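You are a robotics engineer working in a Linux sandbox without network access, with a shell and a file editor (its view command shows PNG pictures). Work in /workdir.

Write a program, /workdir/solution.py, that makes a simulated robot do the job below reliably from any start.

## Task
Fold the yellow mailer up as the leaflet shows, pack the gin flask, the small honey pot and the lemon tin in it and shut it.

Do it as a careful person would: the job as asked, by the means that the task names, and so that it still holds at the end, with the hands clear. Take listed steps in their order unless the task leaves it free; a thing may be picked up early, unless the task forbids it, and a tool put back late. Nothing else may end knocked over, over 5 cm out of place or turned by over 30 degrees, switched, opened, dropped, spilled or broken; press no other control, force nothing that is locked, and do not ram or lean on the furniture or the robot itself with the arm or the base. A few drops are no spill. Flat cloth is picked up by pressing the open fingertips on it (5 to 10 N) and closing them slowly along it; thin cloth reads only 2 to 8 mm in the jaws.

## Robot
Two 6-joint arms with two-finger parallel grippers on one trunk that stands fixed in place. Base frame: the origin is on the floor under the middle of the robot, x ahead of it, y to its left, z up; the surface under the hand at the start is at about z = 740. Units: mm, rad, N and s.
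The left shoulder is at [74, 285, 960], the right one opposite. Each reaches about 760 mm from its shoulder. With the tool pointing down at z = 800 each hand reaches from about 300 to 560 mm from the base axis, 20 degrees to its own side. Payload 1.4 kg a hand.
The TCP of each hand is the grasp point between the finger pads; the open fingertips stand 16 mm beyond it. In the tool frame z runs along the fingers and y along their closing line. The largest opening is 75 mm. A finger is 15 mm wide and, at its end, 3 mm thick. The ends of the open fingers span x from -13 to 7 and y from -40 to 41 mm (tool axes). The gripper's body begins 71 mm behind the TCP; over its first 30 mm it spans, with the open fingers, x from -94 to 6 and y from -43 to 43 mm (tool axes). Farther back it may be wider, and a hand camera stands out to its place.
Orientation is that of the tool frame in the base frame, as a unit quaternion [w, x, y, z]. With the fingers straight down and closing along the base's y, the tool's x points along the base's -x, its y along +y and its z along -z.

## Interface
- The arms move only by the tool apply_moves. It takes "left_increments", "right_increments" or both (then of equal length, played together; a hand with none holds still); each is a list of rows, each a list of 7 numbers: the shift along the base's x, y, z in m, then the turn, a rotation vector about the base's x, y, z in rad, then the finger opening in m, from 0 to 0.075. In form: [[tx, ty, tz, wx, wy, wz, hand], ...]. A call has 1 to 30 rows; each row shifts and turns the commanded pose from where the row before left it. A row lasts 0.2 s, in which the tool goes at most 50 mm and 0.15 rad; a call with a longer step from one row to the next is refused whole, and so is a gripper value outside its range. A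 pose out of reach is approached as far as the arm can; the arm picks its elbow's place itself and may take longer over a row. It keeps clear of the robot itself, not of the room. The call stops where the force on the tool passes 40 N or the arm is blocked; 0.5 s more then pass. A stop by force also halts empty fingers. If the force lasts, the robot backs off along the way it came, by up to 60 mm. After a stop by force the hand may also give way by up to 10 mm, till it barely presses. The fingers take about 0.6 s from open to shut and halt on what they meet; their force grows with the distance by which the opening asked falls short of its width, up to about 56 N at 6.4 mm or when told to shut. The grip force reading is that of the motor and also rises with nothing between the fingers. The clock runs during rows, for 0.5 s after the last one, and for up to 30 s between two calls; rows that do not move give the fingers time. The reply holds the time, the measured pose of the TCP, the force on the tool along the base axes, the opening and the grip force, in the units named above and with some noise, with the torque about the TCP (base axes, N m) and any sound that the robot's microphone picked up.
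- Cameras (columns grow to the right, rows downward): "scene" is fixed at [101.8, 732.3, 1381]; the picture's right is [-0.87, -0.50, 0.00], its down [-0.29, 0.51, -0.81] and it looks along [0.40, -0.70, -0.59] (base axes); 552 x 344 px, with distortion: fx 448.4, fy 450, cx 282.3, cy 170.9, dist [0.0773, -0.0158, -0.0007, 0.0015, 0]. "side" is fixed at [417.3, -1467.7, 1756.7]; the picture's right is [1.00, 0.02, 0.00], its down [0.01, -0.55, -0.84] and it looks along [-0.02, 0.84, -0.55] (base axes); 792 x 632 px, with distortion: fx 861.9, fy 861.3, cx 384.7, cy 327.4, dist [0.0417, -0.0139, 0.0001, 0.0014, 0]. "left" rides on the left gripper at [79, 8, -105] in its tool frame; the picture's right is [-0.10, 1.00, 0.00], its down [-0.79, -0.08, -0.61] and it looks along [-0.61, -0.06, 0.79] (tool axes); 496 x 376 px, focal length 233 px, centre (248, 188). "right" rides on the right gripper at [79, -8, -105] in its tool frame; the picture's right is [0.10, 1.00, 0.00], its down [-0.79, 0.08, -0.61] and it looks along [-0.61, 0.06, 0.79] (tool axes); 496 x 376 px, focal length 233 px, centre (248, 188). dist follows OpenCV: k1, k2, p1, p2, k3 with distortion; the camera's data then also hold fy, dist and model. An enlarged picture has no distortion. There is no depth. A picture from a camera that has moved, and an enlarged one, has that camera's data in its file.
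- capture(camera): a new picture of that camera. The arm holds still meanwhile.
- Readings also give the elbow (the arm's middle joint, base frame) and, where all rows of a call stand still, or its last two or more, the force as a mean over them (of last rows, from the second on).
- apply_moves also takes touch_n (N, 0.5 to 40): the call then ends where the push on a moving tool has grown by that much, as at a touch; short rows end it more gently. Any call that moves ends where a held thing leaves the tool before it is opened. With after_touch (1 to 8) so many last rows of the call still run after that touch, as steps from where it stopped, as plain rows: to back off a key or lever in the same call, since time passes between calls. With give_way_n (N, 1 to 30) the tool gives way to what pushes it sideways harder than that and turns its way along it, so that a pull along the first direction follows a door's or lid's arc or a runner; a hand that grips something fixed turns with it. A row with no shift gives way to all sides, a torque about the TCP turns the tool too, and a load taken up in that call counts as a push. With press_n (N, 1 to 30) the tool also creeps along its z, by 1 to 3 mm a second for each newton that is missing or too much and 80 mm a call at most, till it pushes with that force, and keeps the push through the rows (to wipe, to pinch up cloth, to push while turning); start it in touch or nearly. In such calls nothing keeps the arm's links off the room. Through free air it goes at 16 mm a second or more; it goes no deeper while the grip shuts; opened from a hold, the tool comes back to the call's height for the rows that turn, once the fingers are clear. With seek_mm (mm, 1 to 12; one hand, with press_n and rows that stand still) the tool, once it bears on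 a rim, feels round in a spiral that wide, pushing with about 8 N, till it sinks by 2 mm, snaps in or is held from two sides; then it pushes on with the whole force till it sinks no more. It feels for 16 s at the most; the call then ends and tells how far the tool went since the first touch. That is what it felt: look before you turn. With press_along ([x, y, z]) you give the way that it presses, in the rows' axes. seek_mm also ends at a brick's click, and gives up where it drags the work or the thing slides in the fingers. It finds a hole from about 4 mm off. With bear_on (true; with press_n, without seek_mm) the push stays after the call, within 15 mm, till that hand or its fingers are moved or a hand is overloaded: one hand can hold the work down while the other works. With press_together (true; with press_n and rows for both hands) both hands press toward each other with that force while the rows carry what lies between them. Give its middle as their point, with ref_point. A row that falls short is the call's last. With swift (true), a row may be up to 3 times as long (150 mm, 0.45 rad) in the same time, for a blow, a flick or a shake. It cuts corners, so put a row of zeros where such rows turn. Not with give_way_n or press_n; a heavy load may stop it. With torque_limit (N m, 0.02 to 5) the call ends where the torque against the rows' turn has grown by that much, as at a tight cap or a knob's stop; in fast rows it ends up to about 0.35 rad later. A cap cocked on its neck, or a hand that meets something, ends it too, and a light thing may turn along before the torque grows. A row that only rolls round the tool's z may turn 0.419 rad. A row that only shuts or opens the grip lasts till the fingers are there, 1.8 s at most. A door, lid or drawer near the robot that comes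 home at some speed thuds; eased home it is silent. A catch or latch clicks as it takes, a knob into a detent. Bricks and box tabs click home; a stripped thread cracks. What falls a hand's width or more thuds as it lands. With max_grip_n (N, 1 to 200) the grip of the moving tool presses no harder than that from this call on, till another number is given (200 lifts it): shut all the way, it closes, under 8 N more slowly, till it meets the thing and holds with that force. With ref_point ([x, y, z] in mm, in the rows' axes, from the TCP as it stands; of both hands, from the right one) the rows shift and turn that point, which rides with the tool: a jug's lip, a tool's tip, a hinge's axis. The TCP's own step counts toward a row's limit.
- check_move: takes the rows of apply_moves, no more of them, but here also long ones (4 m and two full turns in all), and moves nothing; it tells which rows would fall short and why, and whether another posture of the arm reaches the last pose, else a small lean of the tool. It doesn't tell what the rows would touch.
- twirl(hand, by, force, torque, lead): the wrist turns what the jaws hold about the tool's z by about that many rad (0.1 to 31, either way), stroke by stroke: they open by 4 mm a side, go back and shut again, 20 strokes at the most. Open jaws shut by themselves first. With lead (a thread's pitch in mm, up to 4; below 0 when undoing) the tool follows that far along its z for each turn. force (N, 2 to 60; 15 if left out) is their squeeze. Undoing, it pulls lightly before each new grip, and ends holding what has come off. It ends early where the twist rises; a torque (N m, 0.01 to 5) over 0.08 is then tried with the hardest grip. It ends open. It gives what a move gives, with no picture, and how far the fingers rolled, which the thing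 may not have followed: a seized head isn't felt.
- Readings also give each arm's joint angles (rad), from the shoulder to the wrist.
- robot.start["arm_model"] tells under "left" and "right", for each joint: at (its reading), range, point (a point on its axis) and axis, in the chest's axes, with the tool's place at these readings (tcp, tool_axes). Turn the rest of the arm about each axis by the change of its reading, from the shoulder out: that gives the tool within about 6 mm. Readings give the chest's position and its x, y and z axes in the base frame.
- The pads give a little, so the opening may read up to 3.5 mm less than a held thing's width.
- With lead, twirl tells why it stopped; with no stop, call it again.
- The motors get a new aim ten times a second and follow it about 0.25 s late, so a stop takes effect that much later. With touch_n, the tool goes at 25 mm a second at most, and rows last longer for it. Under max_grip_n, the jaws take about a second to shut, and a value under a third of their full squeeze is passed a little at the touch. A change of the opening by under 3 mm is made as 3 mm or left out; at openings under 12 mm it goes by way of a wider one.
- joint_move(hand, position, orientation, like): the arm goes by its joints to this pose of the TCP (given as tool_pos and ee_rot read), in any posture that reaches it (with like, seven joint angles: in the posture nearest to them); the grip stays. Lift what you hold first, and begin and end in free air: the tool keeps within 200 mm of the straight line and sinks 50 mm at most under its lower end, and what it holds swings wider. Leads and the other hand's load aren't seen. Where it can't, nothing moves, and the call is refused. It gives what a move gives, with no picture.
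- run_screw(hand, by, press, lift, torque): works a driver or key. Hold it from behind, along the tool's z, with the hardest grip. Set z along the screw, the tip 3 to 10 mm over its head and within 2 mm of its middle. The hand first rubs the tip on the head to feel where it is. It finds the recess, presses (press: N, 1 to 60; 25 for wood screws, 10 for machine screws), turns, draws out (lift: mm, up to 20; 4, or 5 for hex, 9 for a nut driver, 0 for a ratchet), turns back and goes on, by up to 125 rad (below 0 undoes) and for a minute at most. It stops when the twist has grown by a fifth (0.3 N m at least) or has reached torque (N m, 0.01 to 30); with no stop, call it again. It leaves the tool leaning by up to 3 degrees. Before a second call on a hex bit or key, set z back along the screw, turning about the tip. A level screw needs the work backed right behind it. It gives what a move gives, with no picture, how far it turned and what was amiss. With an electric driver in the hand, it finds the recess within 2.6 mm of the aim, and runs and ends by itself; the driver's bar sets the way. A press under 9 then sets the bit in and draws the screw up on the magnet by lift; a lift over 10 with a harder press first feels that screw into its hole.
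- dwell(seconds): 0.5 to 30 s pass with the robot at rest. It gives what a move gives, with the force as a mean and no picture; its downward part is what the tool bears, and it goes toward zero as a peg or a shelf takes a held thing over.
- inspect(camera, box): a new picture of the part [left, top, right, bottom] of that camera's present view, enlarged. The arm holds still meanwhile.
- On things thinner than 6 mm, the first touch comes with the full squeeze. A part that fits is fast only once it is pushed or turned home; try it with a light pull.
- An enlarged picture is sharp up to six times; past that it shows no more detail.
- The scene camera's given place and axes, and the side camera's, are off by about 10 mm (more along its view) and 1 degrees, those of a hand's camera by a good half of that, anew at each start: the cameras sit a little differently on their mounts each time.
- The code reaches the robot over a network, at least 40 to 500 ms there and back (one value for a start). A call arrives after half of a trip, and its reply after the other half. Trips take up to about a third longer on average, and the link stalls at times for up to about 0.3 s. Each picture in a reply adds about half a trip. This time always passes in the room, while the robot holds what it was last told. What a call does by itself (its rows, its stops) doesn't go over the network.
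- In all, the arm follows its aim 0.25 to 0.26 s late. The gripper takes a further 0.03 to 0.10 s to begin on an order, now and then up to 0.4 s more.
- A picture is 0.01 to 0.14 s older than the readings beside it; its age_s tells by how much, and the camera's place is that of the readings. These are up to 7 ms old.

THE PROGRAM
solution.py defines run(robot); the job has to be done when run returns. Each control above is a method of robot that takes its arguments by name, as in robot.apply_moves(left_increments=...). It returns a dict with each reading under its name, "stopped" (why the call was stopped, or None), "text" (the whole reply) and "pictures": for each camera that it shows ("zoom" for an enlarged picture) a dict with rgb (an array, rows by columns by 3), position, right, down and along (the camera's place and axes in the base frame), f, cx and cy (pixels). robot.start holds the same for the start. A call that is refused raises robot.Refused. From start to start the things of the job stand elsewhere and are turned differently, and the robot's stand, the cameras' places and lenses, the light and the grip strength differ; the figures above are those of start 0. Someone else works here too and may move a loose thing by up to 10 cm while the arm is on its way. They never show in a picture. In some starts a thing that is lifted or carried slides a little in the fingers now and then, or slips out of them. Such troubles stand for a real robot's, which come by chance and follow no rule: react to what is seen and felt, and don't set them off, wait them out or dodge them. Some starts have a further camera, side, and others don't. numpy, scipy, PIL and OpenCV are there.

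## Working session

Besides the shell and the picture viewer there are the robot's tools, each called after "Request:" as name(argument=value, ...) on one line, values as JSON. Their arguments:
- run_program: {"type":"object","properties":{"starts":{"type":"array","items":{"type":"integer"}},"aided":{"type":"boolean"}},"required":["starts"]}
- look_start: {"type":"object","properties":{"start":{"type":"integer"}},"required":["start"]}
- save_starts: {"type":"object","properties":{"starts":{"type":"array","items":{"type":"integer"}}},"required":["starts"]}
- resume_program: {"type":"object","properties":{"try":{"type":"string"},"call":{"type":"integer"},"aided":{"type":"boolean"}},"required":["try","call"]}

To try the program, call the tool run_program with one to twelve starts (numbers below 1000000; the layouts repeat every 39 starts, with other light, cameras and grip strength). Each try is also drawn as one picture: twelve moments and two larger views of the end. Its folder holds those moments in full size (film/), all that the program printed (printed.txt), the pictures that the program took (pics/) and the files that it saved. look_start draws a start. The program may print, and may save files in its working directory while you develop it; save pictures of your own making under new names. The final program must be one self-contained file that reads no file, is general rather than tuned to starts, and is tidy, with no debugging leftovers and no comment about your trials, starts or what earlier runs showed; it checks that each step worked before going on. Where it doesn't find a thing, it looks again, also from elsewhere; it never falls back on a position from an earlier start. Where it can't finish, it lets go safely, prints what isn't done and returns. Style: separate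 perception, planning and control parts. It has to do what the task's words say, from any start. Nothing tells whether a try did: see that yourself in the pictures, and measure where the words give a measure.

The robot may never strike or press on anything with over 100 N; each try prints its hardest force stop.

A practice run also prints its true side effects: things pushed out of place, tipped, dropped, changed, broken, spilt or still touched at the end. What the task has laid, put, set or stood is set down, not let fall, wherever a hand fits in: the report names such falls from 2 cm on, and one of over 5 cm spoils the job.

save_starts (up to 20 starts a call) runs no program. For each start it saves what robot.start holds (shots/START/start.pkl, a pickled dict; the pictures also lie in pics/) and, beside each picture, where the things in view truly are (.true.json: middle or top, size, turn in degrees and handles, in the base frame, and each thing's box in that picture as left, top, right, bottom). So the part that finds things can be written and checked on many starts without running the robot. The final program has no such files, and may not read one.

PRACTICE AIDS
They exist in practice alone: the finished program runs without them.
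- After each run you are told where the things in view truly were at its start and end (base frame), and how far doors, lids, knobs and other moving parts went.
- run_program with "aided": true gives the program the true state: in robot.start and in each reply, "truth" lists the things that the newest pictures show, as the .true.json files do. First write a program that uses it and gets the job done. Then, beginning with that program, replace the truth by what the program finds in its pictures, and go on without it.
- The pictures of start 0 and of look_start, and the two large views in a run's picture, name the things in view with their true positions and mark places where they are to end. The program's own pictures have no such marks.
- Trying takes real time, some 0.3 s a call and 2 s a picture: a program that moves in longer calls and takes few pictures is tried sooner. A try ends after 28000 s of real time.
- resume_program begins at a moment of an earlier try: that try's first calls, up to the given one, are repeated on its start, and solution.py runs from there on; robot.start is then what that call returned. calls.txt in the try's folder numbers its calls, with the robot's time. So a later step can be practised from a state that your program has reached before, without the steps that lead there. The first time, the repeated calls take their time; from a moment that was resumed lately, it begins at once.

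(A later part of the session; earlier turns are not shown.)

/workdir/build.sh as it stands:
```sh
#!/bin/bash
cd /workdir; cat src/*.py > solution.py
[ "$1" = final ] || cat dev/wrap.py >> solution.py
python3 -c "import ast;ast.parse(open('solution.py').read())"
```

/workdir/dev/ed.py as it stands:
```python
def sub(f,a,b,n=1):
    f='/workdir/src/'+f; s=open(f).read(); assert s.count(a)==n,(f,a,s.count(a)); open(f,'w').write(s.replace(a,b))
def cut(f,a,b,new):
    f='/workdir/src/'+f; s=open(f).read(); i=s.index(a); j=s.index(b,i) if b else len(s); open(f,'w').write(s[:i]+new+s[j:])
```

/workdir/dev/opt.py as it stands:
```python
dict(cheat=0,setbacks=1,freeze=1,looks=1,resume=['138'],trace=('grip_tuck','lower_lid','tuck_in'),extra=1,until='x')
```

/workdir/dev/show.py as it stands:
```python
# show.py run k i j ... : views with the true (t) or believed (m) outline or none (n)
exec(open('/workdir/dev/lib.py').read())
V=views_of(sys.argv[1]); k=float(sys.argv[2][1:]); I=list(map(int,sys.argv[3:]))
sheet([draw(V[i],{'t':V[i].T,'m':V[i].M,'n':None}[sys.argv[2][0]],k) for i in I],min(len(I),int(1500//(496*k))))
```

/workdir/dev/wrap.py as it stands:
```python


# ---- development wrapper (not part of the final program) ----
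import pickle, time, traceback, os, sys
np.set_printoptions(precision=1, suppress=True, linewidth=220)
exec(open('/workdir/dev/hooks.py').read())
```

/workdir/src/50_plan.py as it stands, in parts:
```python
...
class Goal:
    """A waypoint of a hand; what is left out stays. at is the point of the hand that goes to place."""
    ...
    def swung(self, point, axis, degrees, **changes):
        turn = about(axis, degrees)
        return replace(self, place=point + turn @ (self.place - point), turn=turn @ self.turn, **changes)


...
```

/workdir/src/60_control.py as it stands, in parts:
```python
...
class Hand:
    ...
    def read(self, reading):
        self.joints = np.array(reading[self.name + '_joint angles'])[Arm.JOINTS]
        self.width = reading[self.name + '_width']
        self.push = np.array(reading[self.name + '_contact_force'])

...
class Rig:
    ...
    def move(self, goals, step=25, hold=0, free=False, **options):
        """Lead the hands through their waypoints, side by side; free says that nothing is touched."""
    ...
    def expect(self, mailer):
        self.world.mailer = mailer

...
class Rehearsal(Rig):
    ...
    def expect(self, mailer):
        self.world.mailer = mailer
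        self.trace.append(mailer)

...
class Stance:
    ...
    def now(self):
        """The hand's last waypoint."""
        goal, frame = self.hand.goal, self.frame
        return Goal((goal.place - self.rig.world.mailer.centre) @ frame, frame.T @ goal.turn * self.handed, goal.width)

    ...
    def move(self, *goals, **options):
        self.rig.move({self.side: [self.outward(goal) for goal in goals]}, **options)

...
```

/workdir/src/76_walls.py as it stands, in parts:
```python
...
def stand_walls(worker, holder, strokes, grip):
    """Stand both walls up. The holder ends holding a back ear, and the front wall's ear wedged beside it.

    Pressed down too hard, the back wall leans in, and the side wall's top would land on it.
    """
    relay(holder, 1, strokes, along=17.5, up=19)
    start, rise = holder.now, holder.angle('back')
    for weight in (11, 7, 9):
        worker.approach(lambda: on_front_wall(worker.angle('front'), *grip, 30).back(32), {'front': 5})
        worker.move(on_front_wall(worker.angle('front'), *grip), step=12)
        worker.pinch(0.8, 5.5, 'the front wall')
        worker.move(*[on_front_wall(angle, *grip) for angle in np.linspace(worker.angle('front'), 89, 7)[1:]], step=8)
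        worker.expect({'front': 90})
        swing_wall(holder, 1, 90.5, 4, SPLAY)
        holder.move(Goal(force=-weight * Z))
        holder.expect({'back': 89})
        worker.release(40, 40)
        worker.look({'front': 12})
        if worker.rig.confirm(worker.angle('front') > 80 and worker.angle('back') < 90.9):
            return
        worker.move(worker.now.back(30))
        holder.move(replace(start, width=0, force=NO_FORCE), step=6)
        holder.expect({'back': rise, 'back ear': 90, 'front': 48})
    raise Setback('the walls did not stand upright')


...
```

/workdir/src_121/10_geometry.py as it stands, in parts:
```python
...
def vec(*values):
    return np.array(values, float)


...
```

Request:
resume_program(try="138_start152", call=772, aided=true)

```text
start 152: the program ran to its end; ended at 1959 s after 57 calls; force stops 0; side effects: none; picture: runs/141_start152/film.png
truly, at the start (base frame, mm): yellow mailer middle [234.0, -167.0, 742.0], turned -88.0 degrees; gin flask middle [378.0, 203.0, 751.0], turned -49.0 degrees; yellow mailer inside top [238.0, -167.0, 743.0], turned -88.0 degrees; small honey pot middle [451.0, -296.0, 757.0], turned 111.0 degrees; lemon tin middle [462.0, -382.0, 749.0], turned -125.0 degrees; yellow mailer left back ear middle [312.0, -50.0, 742.0], turned to 0.0 degrees (shut 90.0, open 0.0); yellow mailer left outer wall middle [230.0, -44.0, 742.0], turned to -0.0 degrees (shut 90.0, open 0.0); yellow mailer left wall top middle [229.0, -12.0, 742.0], turned to -0.0 degrees (shut 90.0, open 0.0); yellow mailer left inner wall middle [228.0, 20.0, 742.0], turned to -0.0 degrees (shut 90.0, open 0.0); yellow mailer right back ear middle [320.0, -277.0, 742.0], turned to -0.0 degrees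 (shut 90.0, open 0.0); yellow mailer left lid wing middle [396.0, -58.0, 742.0], turned to 0.0 degrees (shut 90.0, open 0.0); yellow mailer left front ear middle [149.0, -56.0, 741.0], turned to 0.0 degrees (shut 90.0, open 0.0); yellow mailer right inner wall middle [241.0, -353.0, 742.0], turned to -0.0 degrees (shut 90.0, open 0.0); yellow mailer right wall top middle [240.0, -321.0, 742.0], turned to -0.0 degrees (shut 90.0, open 0.0); yellow mailer back wall middle [318.0, -164.0, 742.0], turned to 0.0 degrees (shut 90.0, open 0.0); yellow mailer right lid wing middle [403.0, -264.0, 742.0], turned to -0.0 degrees (shut 90.0, open 0.0)
truly, at the end (base frame, mm): gin flask middle [436.0, 29.0, 754.0], turned -170.0 degrees; yellow mailer left wall top middle [403.0, 99.0, 800.0], turned to 82.2 degrees (shut 90.0, open 0.0); yellow mailer right wall top middle [428.0, -79.0, 800.0], turned to 80.3 degrees (shut 90.0, open 0.0); yellow mailer left lid wing middle [405.0, 90.0, 776.0], turned to 92.8 degrees (shut 90.0, open 0.0); yellow mailer left outer wall middle [403.0, 103.0, 771.0], turned to 89.6 degrees (shut 90.0, open 0.0); yellow mailer left inner wall middle [404.0, 96.0, 772.0], turned to 97.0 degrees (shut 90.0, open 0.0); yellow mailer right lid wing middle [428.0, -70.0, 776.0], turned to 91.4 degrees (shut 90.0, open 0.0); yellow mailer right outer wall middle [428.0, -82.0, 771.0], turned to 89.6 degrees (shut 90.0, open 0.0); yellow mailer right inner wall middle [427.0, -75.0, 772.0], turned to 98.8 degrees (shut 90.0, open 0.0); yellow mailer lid middle [416.0, 10.0, 797.0], turned to 91.5 degrees (shut 90.0, open 0.0); yellow mailer front wall middle [362.0, 3.0, 770.0], turned to 89.3 degrees (shut 90.0, open 0.0); yellow mailer tuck flap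 middle [365.0, 3.0, 769.0], turned to 88.1 degrees (shut 90.0, open 0.0); yellow mailer back wall middle [469.0, 17.0, 771.0], turned to 91.0 degrees (shut 90.0, open 0.0); box leaflet middle [575.0, 280.0, 873.0], turned -91.0 degrees
truly, parts that move: yellow mailer left back ear turns from 90 (shut) to 0 (open) degrees: 0 at the start, 0 to 0 on the way, 0 at the end; yellow mailer left outer wall turns from 90 (shut) to 0 (open) degrees: -0 at the start, -0 to 89.6 on the way, 89.6 at the end; yellow mailer left wall top turns from 90 (shut) to 0 (open) degrees: -0 at the start, -0 to 82.2 on the way, 82.2 at the end; yellow mailer left inner wall turns from 90 (shut) to 0 (open) degrees: -0 at the start, -0 to 97.1 on the way, 97 at the end; yellow mailer right back ear turns from 90 (shut) to 0 (open) degrees: -0 at the start, -0 to -0 on the way, -0 at the end; yellow mailer left lid wing turns from 90 (shut) to 0 (open) degrees: 0 at the start, 0 to 93.3 on the way, 92.8 at the end; yellow mailer left front ear turns from 90 (shut) to 0 (open) degrees: 0 at the start, 0 to 0 on the way, 0 at the end; yellow mailer right inner wall turns from 90 (shut) to 0 (open) degrees: -0 at the start, -0 to 98.9 on the way, 98.8 at the end
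```

```bash
cd /workdir; cut -c1-190 runs/141_start152/log.txt; awk '/DO lock_first/{f=1} f' runs/138_start120/log.txt | cut -c1-160 | head -90
```

```text
RESUME /workdir/runs/138_start152/s772.pkl 0.0020
772 DO shut_lid s=-1 s=42 t=14 0.3s
  775 v0 look pinch_wing l q0.43/182 d[-0.  -1.6 -0.1] tip[0. 0. 0.] err[ 1.6 -4.2 -0.1] 
  784 v1 look pinch_wing r q0.39/175 d[ 3.9 -0.4  1.1] tip[0. 0. 0.] err[ 5.5 -4.6  1.1] 
  792 v2 look grip_tuck l q0.98/126 d[1.6 3.1 0.3] tip[-0.7 -0.8 -0.9] err[ 7.1 -1.5  1.3] 
  . 797 grip_tuc l 3,79,197 lag 0,-1,-0 w32.0 box -7,2,-1 front=90 back=90 lid=-12 tuck=38 feR=90 beR=90 oR=90 tR=80 iR=99 wR=91 feL=90 beL=90 oL=90 tL=82 iL=97 wL=93
  . 798 grip_tuc l 3,77,195 lag 0,-2,-2 w37.8  tuck=45
  . 799 grip_tuc l 3,74,192 lag 0,-3,-3 w42.9  tuck=53
  . 800 grip_tuc l 4,72,186 lag -0,-4,-3 w46.8  tuck=62
  . 801 grip_tuc l 6,69,181 lag -2,-4,-6 w49.9  tuck=69
  . 802 grip_tuc l 5,69,172 lag -1,-6,-5 w49.9  tuck=79
  . 803 grip_tuc l 4,68,169 lag -0,-5,-1 w49.9  tuck=84
  . 804 grip_tuc r 80,43,110 lag 0,-2,-0 w19.9  lid=-9 tuck=81
  . 805 grip_tuc r 76,-11,125 lag 1,-2,-2 w19.9 
  . 806 grip_tuc l 4,59,163 lag -0,2,-2 w49.9  lid=-7 tuck=88
  . 807 grip_tuc l 4,56,158 lag -0,2,-3 w47.2  lid=-4 tuck=94
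  . 808 grip_tuc l 4,54,152 lag 0,3,-4 w44.5  tuck=101
  . 809 grip_tuc l 4,53,151 lag -0,4,-5 w36.7  tuck=107
  . 810 grip_tuc l 4,52,149 lag -0,4,-3 w36.7  tuck=109
  grip force 5.4 36.7
  . 814 lower_li l 2,12,133 lag 2,11,4 w36.7  lid=21 tuck=113
  . 815 lower_li l 2,5,132 lag 1,5,-2 w36.7  lid=24
  . 816 lower_li l 4,-4,125 lag -0,1,-6 w36.7  lid=29 tuck=116
  . 817 lower_li l 4,-16,113 lag -0,1,-7 w36.7  lid=41
  . 818 lower_li l 6,-21,100 lag -2,-1,-7 w36.7 box -5,4,-0 lid=49 tuck=119
  . 819 lower_li l 5,-28,85 lag -1,1,-5 w37.1  lid=60
  . 820 lower_li l 6,-32,71 lag -2,2,-5 w37.1  lid=71 tuck=116
821 STOP in row 3 (left hand): the held thing left the tool; the commanded p [] tuck_in:2480<shut_lid:2494
  . 822 tuck_in l 3,-40,69 lag 1,-4,1 w55.8 r 296,-136,208 lag -1,-0,0 w74.9  lid=76 tuck=100
  . 822 tuck_in l 3,-40,69 lag 1,-4,1 w55.8 
  . 823 tuck_in l -1,-46,60 lag 4,-2,4 w60.1  lid=88 tuck=91
  . 824 tuck_in l -2,-46,55 lag 5,-2,2 w59.7  lid=92 tuck=88
  . 825 tuck_in l 2,-49,107 lag 1,1,2 w60.1 
 829 v5 STOCK q0.94 [407.  17. -81.] err[ 1.7 -3.1  0.4] lid=98/92 tuck=81/88 | lid=92 tuck=88 wR=91 wL=93 flask[-16.  22.  12.]y2 pot[-32. -28.  18.] tin[ 50. -22.  10.]
PRINT The mailer is folded, packed and shut.
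END calls 829 cpu 2 clock None
255 DO lock_first_side s=-1 s=[(44, 26), (48, 60), (52, 90)] g=[55 25] 1.5s
  258 v67 look pinch_ear r q0.94/122 d[-0.3  0.7  0.1] tip[ 0.2 -0.1 -0.4] err[-1.6 -0.1  0.4] 
  264 v68 look relay r q0.94/98 d[ 3.1 -3.7  0.3] tip[0. 0. 0.] err[-0.6 -3.8  0.2] tR=25/20
  267 v69 look pinch_ear l q0.95/107 d[ 0.6  3.5 -0.7] tip[-0.1 -0.6 -1.1] err[ 0.  -0.3 -0.5] tR=25/20
  274 v70 look relay l q0.93/42 d[ 1.6 -7.1 -2.9] tip[0. 0. 0.] err[-2.3 -2.6  0.3] tR=25/20
  276 v71 look pinch_ear r q0.91/79 d[1.5 0.7 1.1] tip[-0.9 -0.2 -0.9] err[-0.8 -1.9  1.3] tR=26/20
  286 v72 look stand_wall l q0.88/165 d[ 2. -3.  0.] tip[-1.6  0.4  1. ] err[ 0.1 -2.9 -0.4] tR=26/20
  . 291 stand_wa l -53,-81,31 lag -2,-2,-1 w31.0 box -0,3,0 front=46 back=58 feR=90 beR=90 tR=20 iR=5 feL=90 beL=93 tL=16 iL=2
  . 292 stand_wa l -53,-81,31 lag -2,-3,-1 w2.5 
  . 293 stand_wa l -54,-54,43 lag -1,-1,-1 w2.5  front=89
  . 295 stand_wa r 91,35,14 lag -1,4,4 w2.0 box -1,1,-1 back=90 beR=81
  . 296 stand_wa l -55,-54,42 lag 0,-0,-0 w39.5  front=86
  . 297 stand_wa l -70,-54,79 lag -2,-1,-0 w39.5 
  298 v73 look stand_wall l q0.93/108 d[-3.9 -1.9 -1.3] tip[0. 0. 0.] err[-2.8 -3.8  0. ] tR=26/20
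  301 v74 look crease_sid l q0.92/132 d[ 0.3  1.1 -0.9] tip[-0.7 -1.1 -0.5] err[-2.6 -1.7 -0.9] tR=26/20
303 STOP in row 4 (left hand): the force on the tool passed its limit at 40  [] crease_side:2175<lock_first_side:2240
  . 304 crease_s l -187,-2,23 lag 2,2,4 w44.5 r 93,41,15 lag -2,4,5 w2.0 box 2,3,1
  . 304 crease_s l -187,-2,23 lag 2,2,4 w44.5 
  . 305 crease_s l -172,-1,56 lag 4,1,4 w44.5  oL=8 tL=26 iL=7
  . 306 crease_s l -151,-1,79 lag 5,1,5 w44.5  oL=18 tL=37 iL=12
  . 307 crease_s l -118,-1,98 lag -0,2,0 w44.5  oL=36 tL=47 iL=14
  . 308 crease_s l -80,-3,104 lag 1,3,1 w44.5  oL=69 tL=39 iL=10
  . 309 crease_s l -45,-1,95 lag 4,1,0 w44.5  feL=95 oL=90 tL=37 iL=16
  . 310 crease_s l -38,-1,80 lag 7,1,-2 w44.5  feL=93 tL=26 iL=56
  . 311 crease_s l -38,0,72 lag 10,-0,-13 w44.5  beL=99 tL=19 iL=74
  . 312 crease_s l -136,-3,91 lag 5,3,4 w44.5  feL=81 oL=40 iL=33
  . 313 crease_s l -155,-25,123 lag 3,-1,2 w44.5 
  315 v75 look roll_side l q0.93/105 d[0.3 0.2 0.5] tip[-0.6 -0.5  0.1] err[-3.3 -1.6 -1. ] tR=26/20 tL=50/20 iL=2/33
  . 319 roll_sid l -78,2,57 lag -3,-2,-6 w58.5  feL=93 beL=97 oL=91 tL=24 iL=58
  . 320 roll_sid l -78,2,56 lag -2,-2,-7 w44.8  tL=20 iL=68
  . 321 roll_sid l -79,4,55 lag -2,-4,-10 w38.9  beL=107 tL=17 iL=76
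  . 322 roll_sid l -75,9,57 lag -3,-9,-19 w39.6  beL=113 tL=14 iL=81
  . 323 roll_sid l -73,12,61 lag -4,-12,-31 w38.5  iL=84
  . 324 roll_sid l -73,14,63 lag -7,-14,-39 w31.5  tL=11 iL=87
PRINT Setback while trying to lock the first side: the inner wall did not roll over.
   at ['lock_first_side:2241', 'roll_side:2205', 'require:1657'] front=86 back=90 feR=89 beR=81 tR=20 iR=5 feL=92 beL=113 oL=91 tL=11 iL=87
 335 v77 STOCK q0.97 [ 394. -136.  -93.] err[-3.3 -2.1  0.4] feR=93/86 tR=25/20 beL=90/97 tL=10/23 iL=57/47 | front=48 back=47 feR=86 beR=81 tR=20 iR=5 feL=90 b
335 DO slide_by_ear s=1 e=1 f=1 w=-1 p=10 p=[410. -75. -90.] 0.3s
  338 v78 look pinch_ear r q0.88/156 d[ 1.1  0.7 -0.1] tip[-0.4  0.   0.3] err[-2.2 -1.4  0.3] feR=93/86 iL=57/47
  344 v79 look drag r q0.95/120 d[ 3.2  0.5 -1.1] tip[0. 0. 0.] err[-2.4 -1.2  0.2] 
 350 v81 STOCK q0.97 [410. -78. -91.] err[-2.9 -2.1  0.5] beL=91/97 tL=18/23 | front=48 back=46 feR=91 beR=81 tR=20 iR=5 feL=90 beL=97 oL=52 tL=23 iL=47 
350 DO lock_first_side s=-1 s=[(45, 43), (52, 90)] g=[55 25] 0.2s
  353 v82 look pinch_ear r q0.86/72 d[-0.5  1.1  0.1] tip[ 0.1 -0.1  0.3] err[-3.4 -1.   0.5] 
  359 v83 look stand_wall l q0.90/191 d[ 3.7 -2.3  0.2] tip[-1.5  0.3 -0.1] err[-3.7 -3.4  0.6] 
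  . 361 stand_wa l -55,-81,32 lag 0,-0,-0 w30.1  front=48 back=46 beR=90 feL=90 beL=97 oL=52 tL=23 iL=47
  . 362 stand_wa l -54,-80,33 lag -1,-2,-1 w2.5 
  . 363 stand_wa l -53,-54,46 lag -2,-1,-4 w2.5  front=86 back=47
  . 365 stand_wa r 95,37,16 lag -2,1,2 w2.0 box 3,4,-1 beR=81
  . 366 stand_wa l -55,-53,43 lag 0,-2,-1 w39.5 
  . 367 stand_wa l -72,-55,78 lag -0,0,0 w39.5 
  368 v84 look stand_wall l q0.82/171 d[ 1.3  0.2 -0.5] tip[0. 0. 0.] err[-1.4 -4.1  0.1] 
  371 v85 look roll_side l q0.82/136 d[-0.4  0.1 -0.1] tip[ 1.  -0.2 -0. ] err[-1.9 -3.  -0.7] iL=55/47
  . 374 roll_sid l -79,2,31 lag -8,-2,-8 w58.6 box 2,3,1 back=88 oL=90 tL=39 iL=82
  . 375 roll_sid l -80,0,21 lag 1,-0,3 w30.8  beL=90 iL=116
  . 376 squeeze_ l -84,1,22 lag 0,-1,-2 w25.0  tL=41 iL=122
  . 377 squeeze_ l -90,2,21 lag 0,-2,-0 w14.8  tL=47 iL=126
  . 378 squeeze_ l -90,2,23 lag -0,-2,-2 w8.7  tL=56 iL=123
  . 379 squeeze_ l -90,2,23 lag -0,-2,-2 w9.3  tL=59 iL=121
  . 380 squeeze_ l -90,0,19 lag -0,-0,1 w9.5 
  . 381 squeeze_ l -89,-0,18 lag -0,1,3 w9.5 
  . 382 squeeze_ l -90,-2,16 lag 1,2,4 w9.5  tL=60 iL=119
  . 383 squeeze_ l -91,-3,13 lag 1,3,7 w9.5 
  . 384 squeeze_ l -90,2,19 lag 0,-2,1 w8.6 
  . 385 squeeze_ l -87,1,20 lag -3,-1,0 w25.7  tL=52 iL=115
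  . 386 squeeze_ l -84,2,22 lag 0,-1,-2 w25.9  tL=49 iL=113
  . 387 squeeze_ l -91,2,21 lag 1,-2,-1 w14.2  tL=53 iL=122
  . 388 squeeze_ l -89,3,24 lag -0,-3,-3 w8.8  tL=57
  . 389 squeeze_ l -89,2,24 lag -1,-2,-3 w9.2  tL=58
  . 390 squeeze_ l -90,0,19 lag 0,-0,2 w9.3  iL=120
  . 391 squeeze_ l -90,-1,17 lag -0,1,3 w9.3 
  . 392 squeeze_ l -91,-2,16 lag 1,2,5 w9.3  tL=60
  . 393 squeeze_ l -92,-5,12 lag 2,5,8 w9.3 
  . 394 squeeze_ l -90,1,19 lag 0,-1,1 w8.7 
  . 395 squeeze_ l -88,1,20 lag -2,-1,-0 w25.7  tL=53 iL=116
  . 396 squeeze_ l -84,2,23 lag 0,-2,-3 w25.9  tL=49 iL=112
  . 397 squeeze_ l -90,3,22 lag 0,-3,-2 w12.8  tL=54 iL=122
  . 398 squeeze_ l -90,3,23 lag 0,-3,-3 w8.8 box 2,5,-0 tL=57
  . 399 squeeze_ l -90,3,23 lag 0,-2,-3 w9.2  tL=59
  . 400 squeeze_ l -90,1,20 lag -0,-1,0 w9.3  iL=120
  . 401 squeeze_ l -90,-1,17 lag 0,1,3 w9.3 
  . 402 squeeze_ l -90,-3,15 lag 1,3,5 w9.3  tL=60
  . 403 squeeze_ l -92,-6,9 lag 2,6,11 w9.3 
  . 404 squeeze_ l -89,1,19 lag -1,-1,1 w8.7 
  . 405 squeeze_ l -87,0,19 lag -3,-0,1 w25.9  tL=52 iL=115
  . 406 squeeze_ l -84,1,22 lag 0,-1,-3 w25.9  tL=49 iL=112
  . 407 squeeze_ l -89,1,22 lag -1,-1,-2 w14.0  tL=55 iL=120
  . 408 squeeze_ l -89,1,23 lag -1,-1,-3 w8.8  tL=57 iL=122
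  . 409 squeeze_ l -89,2,23 lag -0,-2,-3 w9.3  tL=59 iL=121
  . 410 squeeze_ l -89,-0,19 lag -1,0,1 w9.3 
  . 411 squeeze_ l -89,-2,18 lag -1,2,3 w9.5 
```

```bash
cd /workdir; for s in 126 136 140 152 154 119; do echo == $s; awk '/DO lock_first/{f=1} /DO lock_second/{f=0} f' runs/138_start$s/log.txt | grep -E "crease_s|stand_wa [lr] .*(back|front)=" | grep -v look | tail -12 | grep -vE "iL=[0-9]$" | cut -c5-110 | sed -n '2,3p;7,10p'; done; grep -n "crease_side:" runs/13[0-8]*/log.txt | cut -c1-100 | head
```

```text
== 126
239 stand_wa l -93,35,15 lag 3,2,3 w1.9  back=91 beL=81
248 crease_s r 185,-1,29 lag -1,1,-1 w44.4 box -1,2,-1
252 crease_s r 80,-0,106 lag -1,0,-1 w44.4  oR=71 tR=34 iR=10
253 crease_s r 45,-0,94 lag -4,0,2 w44.4  oR=90 tR=43 iR=13
254 crease_s r 37,0,76 lag -6,-0,2 w44.4  tR=69
255 crease_s r 32,1,58 lag -4,-0,1 w44.4  tR=96
== 136
280 stand_wa l -90,34,13 lag 1,5,7 w1.9  back=90 beL=81
291 crease_s r 186,0,29 lag -1,-0,-2 w43.5 box 1,2,-1
295 crease_s r 79,0,101 lag 0,-0,4 w43.5  oR=80 tR=18 iR=20
296 crease_s r 53,2,91 lag -12,-2,5 w43.8  oR=90 tR=33 iR=28
297 crease_s r 36,3,76 lag -5,-3,2 w43.5  tR=64
298 crease_s r 29,1,58 lag -0,-1,0 w43.5  tR=84 iR=27
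== 140
338 stand_wa r 89,34,13 lag 2,3,4 w2.0  back=90 beR=80
348 crease_s l -186,1,26 lag 1,-0,1 w43.5 box 4,2,1
353 crease_s l -50,-1,91 lag 10,1,5 w43.8  oL=90 tL=40 iL=13
354 crease_s l -41,0,74 lag 10,-0,4 w43.5  tL=73
355 crease_s l -32,-1,57 lag 3,1,1 w43.5  oL=88 tL=98
357 crease_s l -152,-25,127 lag -0,-1,-1 w43.5 
== 152
349 stand_wa r 91,38,21 lag -1,-2,-5 w2.0  front=89 back=90 beR=80
357 crease_s l -186,-0,28 lag 1,0,-1 w43.7 box 0,3,1
363 crease_s l -41,2,76 lag 10,-2,2 w43.7  tL=76
364 crease_s l -31,1,58 lag 3,-1,1 w43.7  tL=98
366 crease_s l -153,-24,128 lag 0,-2,-3 w43.7 
== 154
276 stand_wa l -56,-54,42 lag 1,-1,0 w40.3  front=86
283 crease_s l -184,-1,25 lag -0,1,2 w44.3 
288 crease_s l -49,1,92 lag 8,-1,3 w44.6  oL=90 tL=37 iL=13 wL=-2
289 crease_s l -40,0,77 lag 9,-0,1 w44.6  tL=66 iL=15
290 crease_s l -30,2,58 lag 2,-2,0 w44.3  tL=91 iL=17
292 crease_s l -151,-24,124 lag -1,-1,2 w44.3 
== 119
350 stand_wa l -96,36,16 lag -1,2,1 w2.2  back=90 beL=81
359 crease_s r 184,1,27 lag 1,-1,-0 w43.6 box -5,2,-1
363 crease_s r 79,-0,103 lag -1,0,3 w43.6  oR=74 tR=35
364 crease_s r 48,1,91 lag -8,-1,4 w43.8  oR=90 tR=45 iR=12 feL=86
365 crease_s r 38,1,75 lag -7,-1,3 w43.6  front=88 tR=72
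366 crease_s r 32,2,58 lag -4,-2,1 w43.6  oR=88 tR=96
runs/138_start120/log.txt:64:303 STOP in row 4 (left hand): the force on the tool passed its limit a
```

```bash
cd /workdir; echo "dict(cheat=0,setbacks=1,freeze=1,looks=1,resume=['138'],trace=('stand_walls','crease_side'),fine=0.3,stop='roll_side',until='x')" > dev/opt.py; ./build.sh; python3 dev/show.py 138_start120 t1.5 74 75
```

```text
(no output)
```

View /workdir/v/a.png

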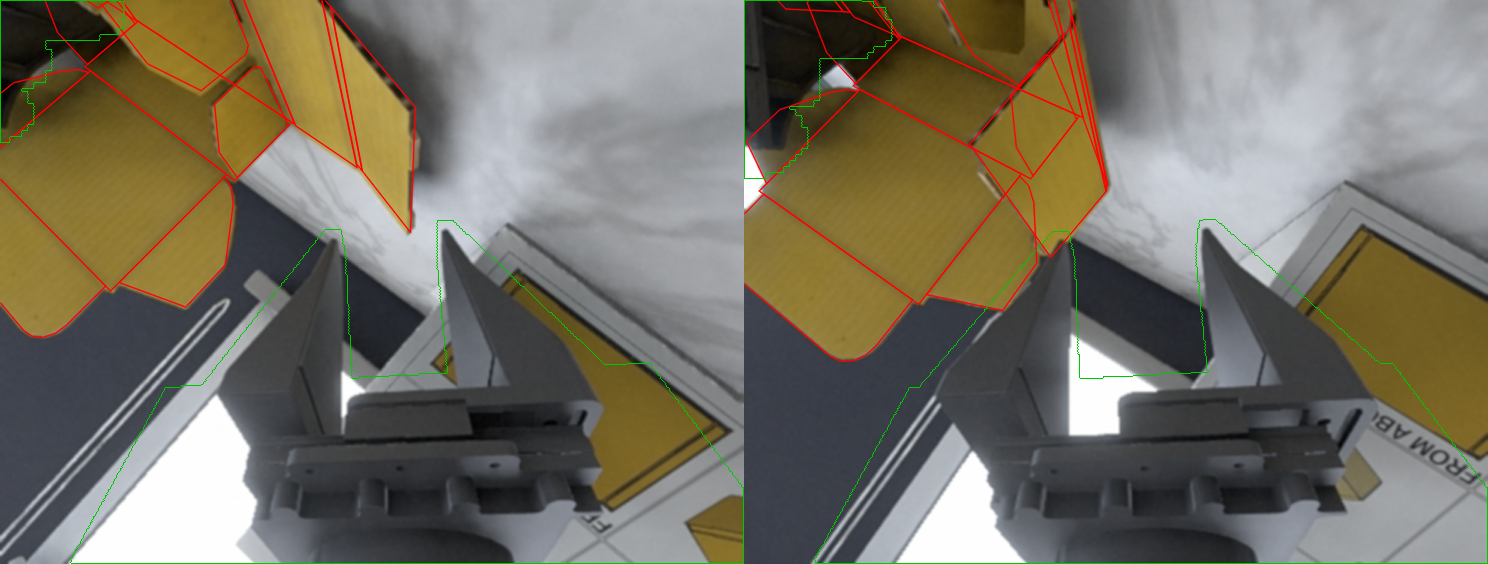

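Request:
resume_program(try="138_start120", call=255, aided=true)

```text
start 120: the program ran to its end; ended at 876 s after 60 calls; force stops 0; side effects: kit box right back ear is still touched; kit box right front ear is still touched; picture: runs/142_start120/film.png
truly, at the start (base frame, mm): yellow mailer middle [313.0, -54.0, 741.0], turned -86.0 degrees; gin flask middle [350.0, 309.0, 751.0], turned -67.0 degrees; yellow mailer inside top [317.0, -54.0, 743.0], turned -86.0 degrees; small honey pot middle [252.0, -378.0, 756.0], turned 10.0 degrees; lemon tin middle [386.0, -423.0, 749.0], turned 128.0 degrees; yellow mailer left outer wall middle [305.0, 68.0, 741.0], turned to -0.0 degrees (shut 90.0, open 0.0); yellow mailer left front ear middle [224.0, 54.0, 741.0], turned to -0.0 degrees (shut 90.0, open 0.0); yellow mailer right inner wall middle [325.0, -241.0, 741.0], turned to 0.0 degrees (shut 90.0, open 0.0); yellow mailer left wall top middle [303.0, 100.0, 741.0], turned to 0.0 degrees (shut 90.0, open 0.0); yellow mailer front wall middle [230.0, -60.0, 741.0], turned to 0.0 degrees (shut 90.0, open 0.0); yellow mailer right wall top middle [323.0, -209.0, 741.0], turned to 0.0 degrees (shut 90.0, open 0.0); yellow mailer left inner wall middle [301.0, 132.0, 741.0], turned to 0.0 degrees (shut 90.0, open 0.0); yellow mailer left back ear middle [387.0, 64.0, 741.0], turned to 0.0 degrees (shut 90.0, open 0.0); yellow mailer right outer wall middle [321.0, -177.0, 741.0], turned to -0.0 degrees (shut 90.0, open 0.0); yellow mailer back wall middle [396.0, -49.0, 741.0], turned to -0.0 degrees (shut 90.0, open 0.0); yellow mailer right back ear middle [402.0, -162.0, 741.0], turned to 0.0 degrees (shut 90.0, open 0.0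)
truly, at the end (base frame, mm): yellow mailer middle [411.0, -133.0, 742.0], turned -92.0 degrees; gin flask middle [350.0, 309.0, 751.0], turned -67.0 degrees; yellow mailer inside top [415.0, -133.0, 743.0], turned -92.0 degrees; small honey pot middle [252.0, -378.0, 756.0], turned 10.0 degrees; lemon tin middle [386.0, -423.0, 749.0], turned 128.0 degrees; yellow mailer right back ear middle [439.0, -228.0, 769.0], turned to 80.3 degrees (shut 90.0, open 0.0); yellow mailer right outer wall middle [407.0, -256.0, 742.0], turned to 0.2 degrees (shut 90.0, open 0.0); yellow mailer right front ear middle [377.0, -222.0, 770.0], turned to 90.1 degrees (shut 90.0, open 0.0); yellow mailer left inner wall middle [415.0, -5.0, 819.0], turned to 3.7 degrees (shut 90.0, open 0.0); yellow mailer right wall top middle [406.0, -288.0, 743.0], turned to 19.8 degrees (shut 90.0, open 0.0); yellow mailer left wall top middle [415.0, -1.0, 787.0], turned to 48.0 degrees (shut 90.0, open 0.0); yellow mailer right lid wing middle [461.0, -238.0, 853.0], turned to 0.0 degrees (shut 90.0, open 0.0); yellow mailer right inner wall middle [406.0, -317.0, 756.0], turned to 4.6 degrees (shut 90.0, open 0.0); yellow mailer back wall middle [465.0, -135.0, 771.0], turned to 90.6 degrees (shut 90.0, open 0.0); yellow mailer left lid wing middle [467.0, -32.0, 853.0], turned to 0.2 degrees (shut 90.0, open 0.0); yellow mailer left outer wall middle [414.0, -20.0, 763.0], turned to 47.0 degrees (shut 90.0, open 0.0)
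truly, parts that move: yellow mailer left outer wall turns from 90 (shut) to 0 (open) degrees: -0 at the start, -0.1 to 90.4 on the way, 47 at the end; yellow mailer left front ear turns from 90 (shut) to 0 (open) degrees: -0 at the start, -0 to 172 on the way, 89.9 at the end; yellow mailer right inner wall turns from 90 (shut) to 0 (open) degrees: 0 at the start, 0 to 19.1 on the way, 4.6 at the end; yellow mailer left wall top turns from 90 (shut) to 0 (open) degrees: 0 at the start, 0 to 95.9 on the way, 48 at the end; yellow mailer front wall turns from 90 (shut) to 0 (open) degrees: 0 at the start, 0 to 92.5 on the way, 87.4 at the end; yellow mailer right wall top turns from 90 (shut) to 0 (open) degrees: 0 at the start, 0 to 47.7 on the way, 19.8 at the end; yellow mailer left inner wall turns from 90 (shut) to 0 (open) degrees: 0 at the start, 0 to 15.4 on the way, 3.7 at the end; yellow mailer left back ear turns from 90 (shut) to 0 (open) degrees: 0 at the start, 0 to 172 on the way, 90.6 at the end
```

```bash
cd /workdir; cut -c1-170 runs/142_start120/log.txt | tail -26
```

```text
255 DO lock_first_side s=-1 s=[(44, 26), (48, 60), (52, 90)] g=[55 25] 1.3s
  258 v0 look pinch_ear r q0.94/123 d[-0.4  0.6  0.1] tip[ 0.2 -0.1 -0.3] err[-1.7 -0.2  0.4] 
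  264 v1 look relay r q0.93/99 d[ 3.5 -3.6  0.4] tip[0. 0. 0.] err[-0.2 -3.9  0.2] tR=25/20
  267 v2 look pinch_ear l q0.94/108 d[ 0.6  3.4 -0.7] tip[-0.1 -0.6 -0.6] err[ 0.4 -0.5 -0.4] tR=25/20
  277 v3 look relay l q0.66/64 d[ 2.3 -6.6 -0.9] tip[0. 0. 0.] err[ 0.7 -5.  -0.5] tR=25/20
  279 v4 look pinch_ear r q0.95/81 d[-1.   3.3  0.7] tip[ 0.5 -0.6  0.1] err[-0.3 -1.7  0.2] 
  286 v5 look stand_wall l q0.83/157 d[ 0.6 -0.5 -0.3] tip[-0.4  0.   0.1] err[ 0.3 -2.2 -0.1] 
  . 290 stand_wa l -53,-83,31 lag -2,-0,-0 w31.0 box -0,2,0 front=46.1 back=59.7 feR=89.8 beR=89.5 tR=19.9 iR=4.6 feL=89.7 beL=90.6 tL=15.9 iL=1.6
  . 291 stand_wa l -52,-82,30 lag -3,-1,-0 w2.5  front=45.1
  . 292 stand_wa l -54,-55,42 lag -1,0,-0 w2.5 box -2,3,-1 front=87.3 beR=88.8
  . 294 stand_wa r 92,36,16 lag -0,1,1 w2.0  back=90.7 beR=80.1
  . 295 stand_wa l -54,-54,43 lag -1,-1,-1 w39.5 
  . 296 stand_wa l -72,-55,79 lag -0,0,-1 w39.5 
  297 v6 look stand_wall l q0.91/125 d[-3.6 -0.2 -0.6] tip[0. 0. 0.] err[-1.2 -3.4  0. ] 
  300 v7 look crease_sid l q0.91/130 d[-0.1  0.8 -0.9] tip[-0.1 -1.  -0.2] err[-1.3 -2.6 -0.9] 
  . 305 crease_s l -184,1,28 lag -1,-1,-1 w44.5 box 1,3,1 oL=0.4 iL=2.3
  . 306 crease_s l -169,1,60 lag 1,-1,1 w44.5  oL=10.6 tL=26.3 iL=7.1
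  . 307 crease_s l -150,1,81 lag 4,-1,3 w44.5  feR=90.2 oL=21.4 tL=33.8 iL=10.3
  . 308 crease_s l -119,1,100 lag 1,-1,-2 w44.5  oL=40.6 tL=39.3 iL=13.0
  . 309 crease_s l -79,0,107 lag -0,-0,-1 w44.5  oL=71.7 tL=32.3 iL=9.4
  . 310 crease_s l -46,-1,93 lag 5,1,3 w44.5  feL=90.1 oL=90.4 tL=42.2 iL=12.0
  . 311 crease_s l -38,0,76 lag 7,-0,2 w44.5  tL=71.1 iL=12.7
  . 312 crease_s l -31,1,60 lag 3,-1,-2 w44.5  oL=87.5 tL=95.9 iL=11.3
  . 313 crease_s l -133,-0,95 lag 2,0,0 w44.5  oL=47.0 tL=48.0 iL=3.7
  . 314 crease_s l -154,-24,126 lag 2,-1,-1 w44.5 
END calls 315 cpu 3 clock 875.8
```

```bash
cd /workdir; cat runs/137_start119/printed.txt | cut -c1-150; head -3 runs/137_start119/calls.txt | cut -c1-200; grep -n -i "stop" runs/137_start119/calls.txt | cut -c1-160 | head; ls runs/137_start119/pics | sed -n '60,84p' | tr '\n' ' '; sed -n 62,80p runs/138_start119/log.txt | cut -c1-170
```

```text
Setback while trying to lock the first side: the tabs did not click.
Setback while trying to lock the first side: the tabs did not click.
Setback while trying to lock the second side: the right hand has no room.
Setback while trying to lock the second side: the right hand has no room.
Setback while trying to lock the second side: the right hand has no room.
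Setback while trying to lock the second side: the right hand has no room.
Setback while trying to lock the second side: no way was found to lock the second side.
Setback while trying to lock the second side: no way was found to lock the second side.
Setback while trying to lock the second side: no way was found to lock the second side.
Setback while trying to lock the second side: no way was found to lock the second side.
Not done: folding the mailer up, packing the flask, packing the pot, packing the tin, shutting the lid.
1 4.3 s apply_moves
2 4.5 s capture
3 8.5 s apply_moves
114_right.png 122_right.json 122_right.png 129_right.json 129_right.png 130_left.json 130_left.png 133_left.json 133_left.png 136_right.json 136_right.png 149_right.json 149_right.png 150_left.json 150_left.png 152_right.json 152_right.png 156_left.json 156_left.png 169_right.json 169_right.png 170_left.json 170_left.png 173_right.json 173_right.png   . 293 stand_wa r 56,-56,40 lag -1,1,2 w39.6  front=80 oL=2
  . 294 stand_wa r 71,-55,78 lag 1,-0,-0 w39.6 
  295 v68 look stand_wall r q0.86/98 d[10.3 -1.   3.2] tip[0. 0. 0.] err[ 1.  -2.2 -0. ] 
  . 296 stand_wa r 69,-59,106 lag 3,-0,-1 w39.6 box -1,2,-0
  . 297 stand_wa l -87,55,24 lag -1,-1,-0 w2.2  front=49 back=45 beL=90
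  300 v69 look stand_wall r q0.90/159 d[-4.4  3.3 -1.1] tip[ 3.1 -1.5  0.4] err[-3.4  1.1 -1.4] 
  . 303 stand_wa r 54,-79,34 lag 1,-1,-1 w29.7 box 3,-1,1
  . 304 stand_wa r 53,-78,33 lag 2,-3,-1 w2.6 
  . 305 stand_wa r 52,-58,43 lag 3,3,-1 w2.6 box 5,-1,2 front=84 back=47
  . 307 stand_wa l -84,32,15 lag -3,1,-3 w2.2 box 8,-0,2 front=87 back=91 feL=87 beL=79
  . 308 stand_wa r 56,-59,39 lag -1,4,3 w39.6 box 10,4,4 front=62 beL=77
  . 309 stand_wa r 73,-55,79 lag -1,-1,-1 w39.6 box 12,7,6 front=49 beL=75
  310 v70 look stand_wall r q0.27/99 d[ 6.7 -9.6 -1.2] tip[0. 0. 0.] err[-12.2  -5.5  -6.3] front=90/49 beL=81/75
PRINT Setback while trying to lock the first side: the mailer is not as expected.
   at ['lock_first_side:2238', 'stand_walls:2157', 'look:1790', 'look:60'] front=49 back=90 feR=90 beR=90 tR=20 feL=87 beL=75 tL=15
 321 v72 STOCK q0.96 [408. -44. -81.] err[ 2.8 -1.9  0.1]  | front=49 back=45 feR=90 beR=90 tR=20 feL=87 beL=76 tL=15 
321 DO slide_by_ear s=1 e=1 f=1 w=-1 p=10 p=[410.   0. -90.] 0.3s
  324 v73 look pinch_ear r q0.90/166 d[ 1.6 -1.   0. ] tip[-0.7  0.3  0.2] err[ 4.3 -2.9  0.1] 
  329 v74 look drag r q0.90/132 d[ 5.1  1.5 -1. ] tip[0. 0. 0.] err[ 5.9 -1.6 -0.2] 
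```

```bash
cd /workdir; ls runs/137_start119/pics | grep png | awk -F_ '$1>255' | sort -n | head -44 | tr '\n' ' '
```

```text
264_right.png 265_left.png 267_right.png 271_left.png 283_right.png 284_left.png 287_right.png 293_right.png 296_left.png 312_right.png 313_left.png 317_right.png 324_right.png 327_left.png 335_right.png 345_right.png 350_right.png 360_right.png 364_right.png 377_right.png 439_right.png 440_left.png 444_right.png 450_right.png 452_right.png 457_right.png 458_left.png 461_right.png 466_right.png 471_right.png 472_left.png 476_left.png 483_right.png 493_right.png 496_right.png 511_right.png 570_right.png 571_left.png 575_right.png 581_left.png 591_left.png 594_left.png 608_left.png 634_right.png 
```

```bash
cd /workdir; python3 - <<'E'
import cv2,numpy as np
N='360_right 364_right 377_right 439_right 493_right 496_right 511_right 570_right 571_left'.split()
I=[cv2.putText(cv2.imread(f'runs/137_start119/pics/{n}.png'),n,(5,365),0,.7,(0,0,255),2) for n in N]
cv2.imwrite('v/a.png',np.vstack([np.hstack(I[k:k+3]) for k in (0,3,6)]))
E
```

```text
(no output)
```

View /workdir/v/a.png

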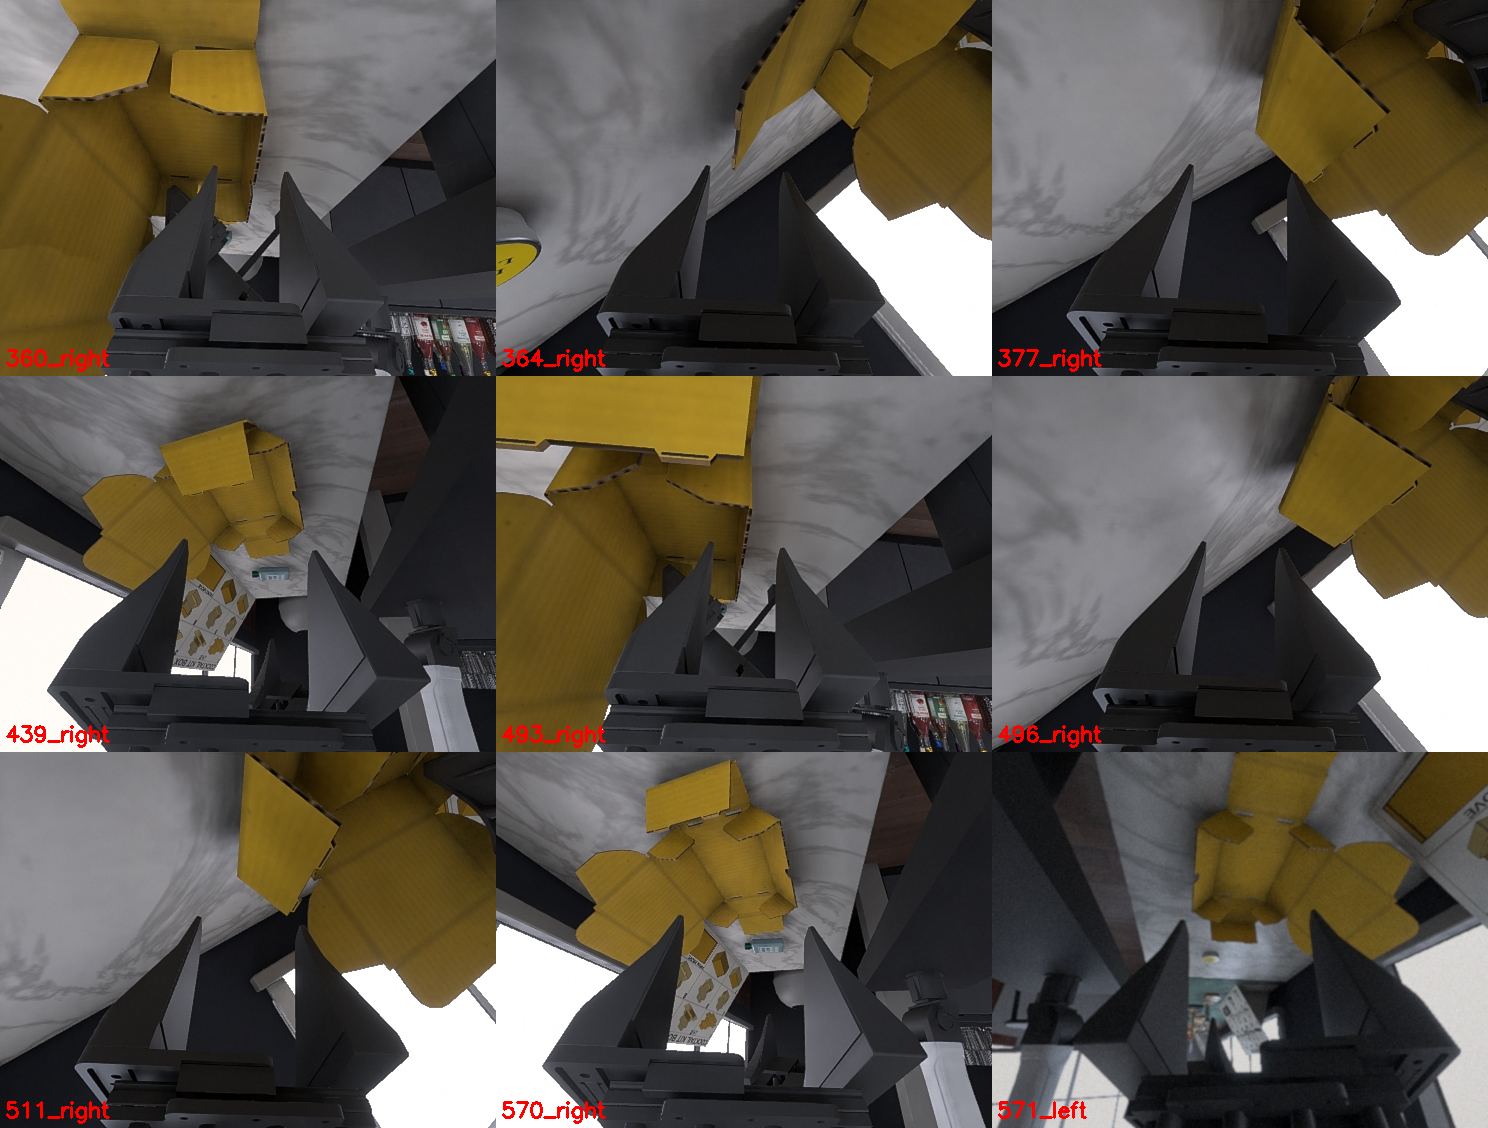

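```bash
cd /workdir; python3 - <<'E'
exec(open('/workdir/dev/ed.py').read())
sub('76_walls.py',"""        holder.move(Goal(force=-weight * Z))
        holder.expect({'back': 89})
""","""        holder.move(holder.now.swung(vec(90, 54, 0), X, -2.5, force=-weight * Z))
        holder.expect({'back': 88.5})
""")
E
echo "dict(cheat=0,setbacks=1,freeze=1,looks=1,resume=['138'],trace=('stand_walls','swing_wall','crease_side','roll_side','squeeze_side'),fine=0.3,until='lock the second side')" > dev/opt.py; ./build.sh; grep -n "DO lock_first" runs/138_start{136,119,126}/log.txt
```

```text
runs/138_start136/log.txt:45:253 DO lock_first_side s=1 s=[(45, 43), (52, 90)] g=[55 25] 0.3s
runs/138_start119/log.txt:43:245 DO lock_first_side s=1 s=[(45, 43), (52, 90)] g=[55 25] 0.3s
runs/138_start119/log.txt:82:335 DO lock_first_side s=1 s=[(45, 43), (52, 90)] g=[55 25] 0.2s
runs/138_start126/log.txt:37:213 DO lock_first_side s=1 s=[(45, 43), (52, 90)] g=[55 25] 0.3s
```

Request:
resume_program(try="138_start119", call=245, aided=true)

```text
start 119: the program ran to its end; ended at 759 s after 67 calls; force stops 0; side effects: kit box left back ear is still touched; picture: runs/143_start119/film.png
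truly, at the start (base frame, mm): yellow mailer middle [287.0, -20.0, 741.0], turned -83.0 degrees; gin flask middle [414.0, 304.0, 751.0], turned -98.0 degrees; yellow mailer inside top [291.0, -19.0, 743.0], turned -83.0 degrees; small honey pot middle [298.0, -332.0, 756.0], turned 17.0 degrees; lemon tin middle [546.0, -157.0, 749.0], turned -135.0 degrees; yellow mailer right inner wall middle [309.0, -205.0, 741.0], turned to 0.0 degrees (shut 90.0, open 0.0); yellow mailer right wall top middle [305.0, -174.0, 741.0], turned to 0.0 degrees (shut 90.0, open 0.0); yellow mailer right outer wall middle [301.0, -142.0, 741.0], turned to -0.0 degrees (shut 90.0, open 0.0); yellow mailer right back ear middle [381.0, -123.0, 741.0], turned to 0.0 degrees (shut 90.0, open 0.0); yellow mailer right front ear middle [219.0, -142.0, 741.0], turned to -0.0 degrees (shut 90.0, open 0.0); yellow mailer left outer wall middle [272.0, 102.0, 741.0], turned to -0.0 degrees (shut 90.0, open 0.0); yellow mailer left front ear middle [192.0, 83.0, 741.0], turned to -0.0 degrees (shut 90.0, open 0.0); yellow mailer left wall top middle [268.0, 134.0, 741.0], turned to 0.0 degrees (shut 90.0, open 0.0); yellow mailer right lid wing middle [463.0, -103.0, 741.0], turned to 0.0 degrees (shut 90.0, open 0.0); yellow mailer left back ear middle [354.0, 103.0, 741.0], turned to 0.0 degrees (shut 90.0, open 0.0); yellow mailer front wall middle [205.0, -30.0, 741.0], turned to -0.0 degrees (shut 90.0, open 0.0)
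truly, at the end (base frame, mm): yellow mailer middle [416.0, -43.0, 742.0], turned -80.0 degrees; gin flask middle [414.0, 304.0, 751.0], turned -98.0 degrees; yellow mailer inside top [420.0, -42.0, 743.0], turned -80.0 degrees; lemon tin middle [392.0, -382.0, 749.0], turned -134.0 degrees; yellow mailer left back ear middle [430.0, 57.0, 770.0], turned to 76.7 degrees (shut 90.0, open 0.0); yellow mailer left outer wall middle [393.0, 78.0, 742.0], turned to 0.3 degrees (shut 90.0, open 0.0); yellow mailer right front ear middle [379.0, -141.0, 778.0], turned to 89.6 degrees (shut 90.0, open 0.0); yellow mailer left wall top middle [388.0, 109.0, 743.0], turned to 15.0 degrees (shut 90.0, open 0.0); yellow mailer left front ear middle [346.0, 36.0, 778.0], turned to 88.7 degrees (shut 90.0, open 0.0); yellow mailer left lid wing middle [454.0, 70.0, 852.0], turned to 0.2 degrees (shut 90.0, open 0.0); yellow mailer front wall middle [344.0, -56.0, 763.0], turned to 49.0 degrees (shut 90.0, open 0.0); yellow mailer left inner wall middle [382.0, 139.0, 751.0], turned to 1.3 degrees (shut 90.0, open 0.0); yellow mailer back wall middle [470.0, -33.0, 771.0], turned to 87.9 degrees (shut 90.0, open 0.0); yellow mailer right back ear middle [463.0, -125.0, 771.0], turned to 90.2 degrees (shut 90.0, open 0.0); yellow mailer right outer wall middle [438.0, -163.0, 743.0], turned to 0.6 degrees (shut 90.0, open 0.0); yellow mailer lid middle [473.0, -32.0, 852.0], turned to -0.0 degrees (shut 90.0, open 0.0)
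truly, parts that move: yellow mailer right inner wall turns from 90 (shut) to 0 (open) degrees: 0 at the start, 0 to 16.6 on the way, 2.5 at the end; yellow mailer right wall top turns from 90 (shut) to 0 (open) degrees: 0 at the start, 0 to 47.2 on the way, 19.5 at the end; yellow mailer right outer wall turns from 90 (shut) to 0 (open) degrees: -0 at the start, -0.1 to 2.7 on the way, 0.6 at the end; yellow mailer right back ear turns from 90 (shut) to 0 (open) degrees: 0 at the start, 0 to 172 on the way, 90.2 at the end; yellow mailer right front ear turns from 90 (shut) to 0 (open) degrees: -0 at the start, -0 to 172 on the way, 89.6 at the end; yellow mailer left outer wall turns from 90 (shut) to 0 (open) degrees: -0 at the start, -0 to 4 on the way, 0.3 at the end; yellow mailer left front ear turns from 90 (shut) to 0 (open) degrees: -0 at the start, -0 to 172 on the way, 88.7 at the end; yellow mailer left wall top turns from 90 (shut) to 0 (open) degrees: 0 at the start, 0 to 39.3 on the way, 15 at the end
```

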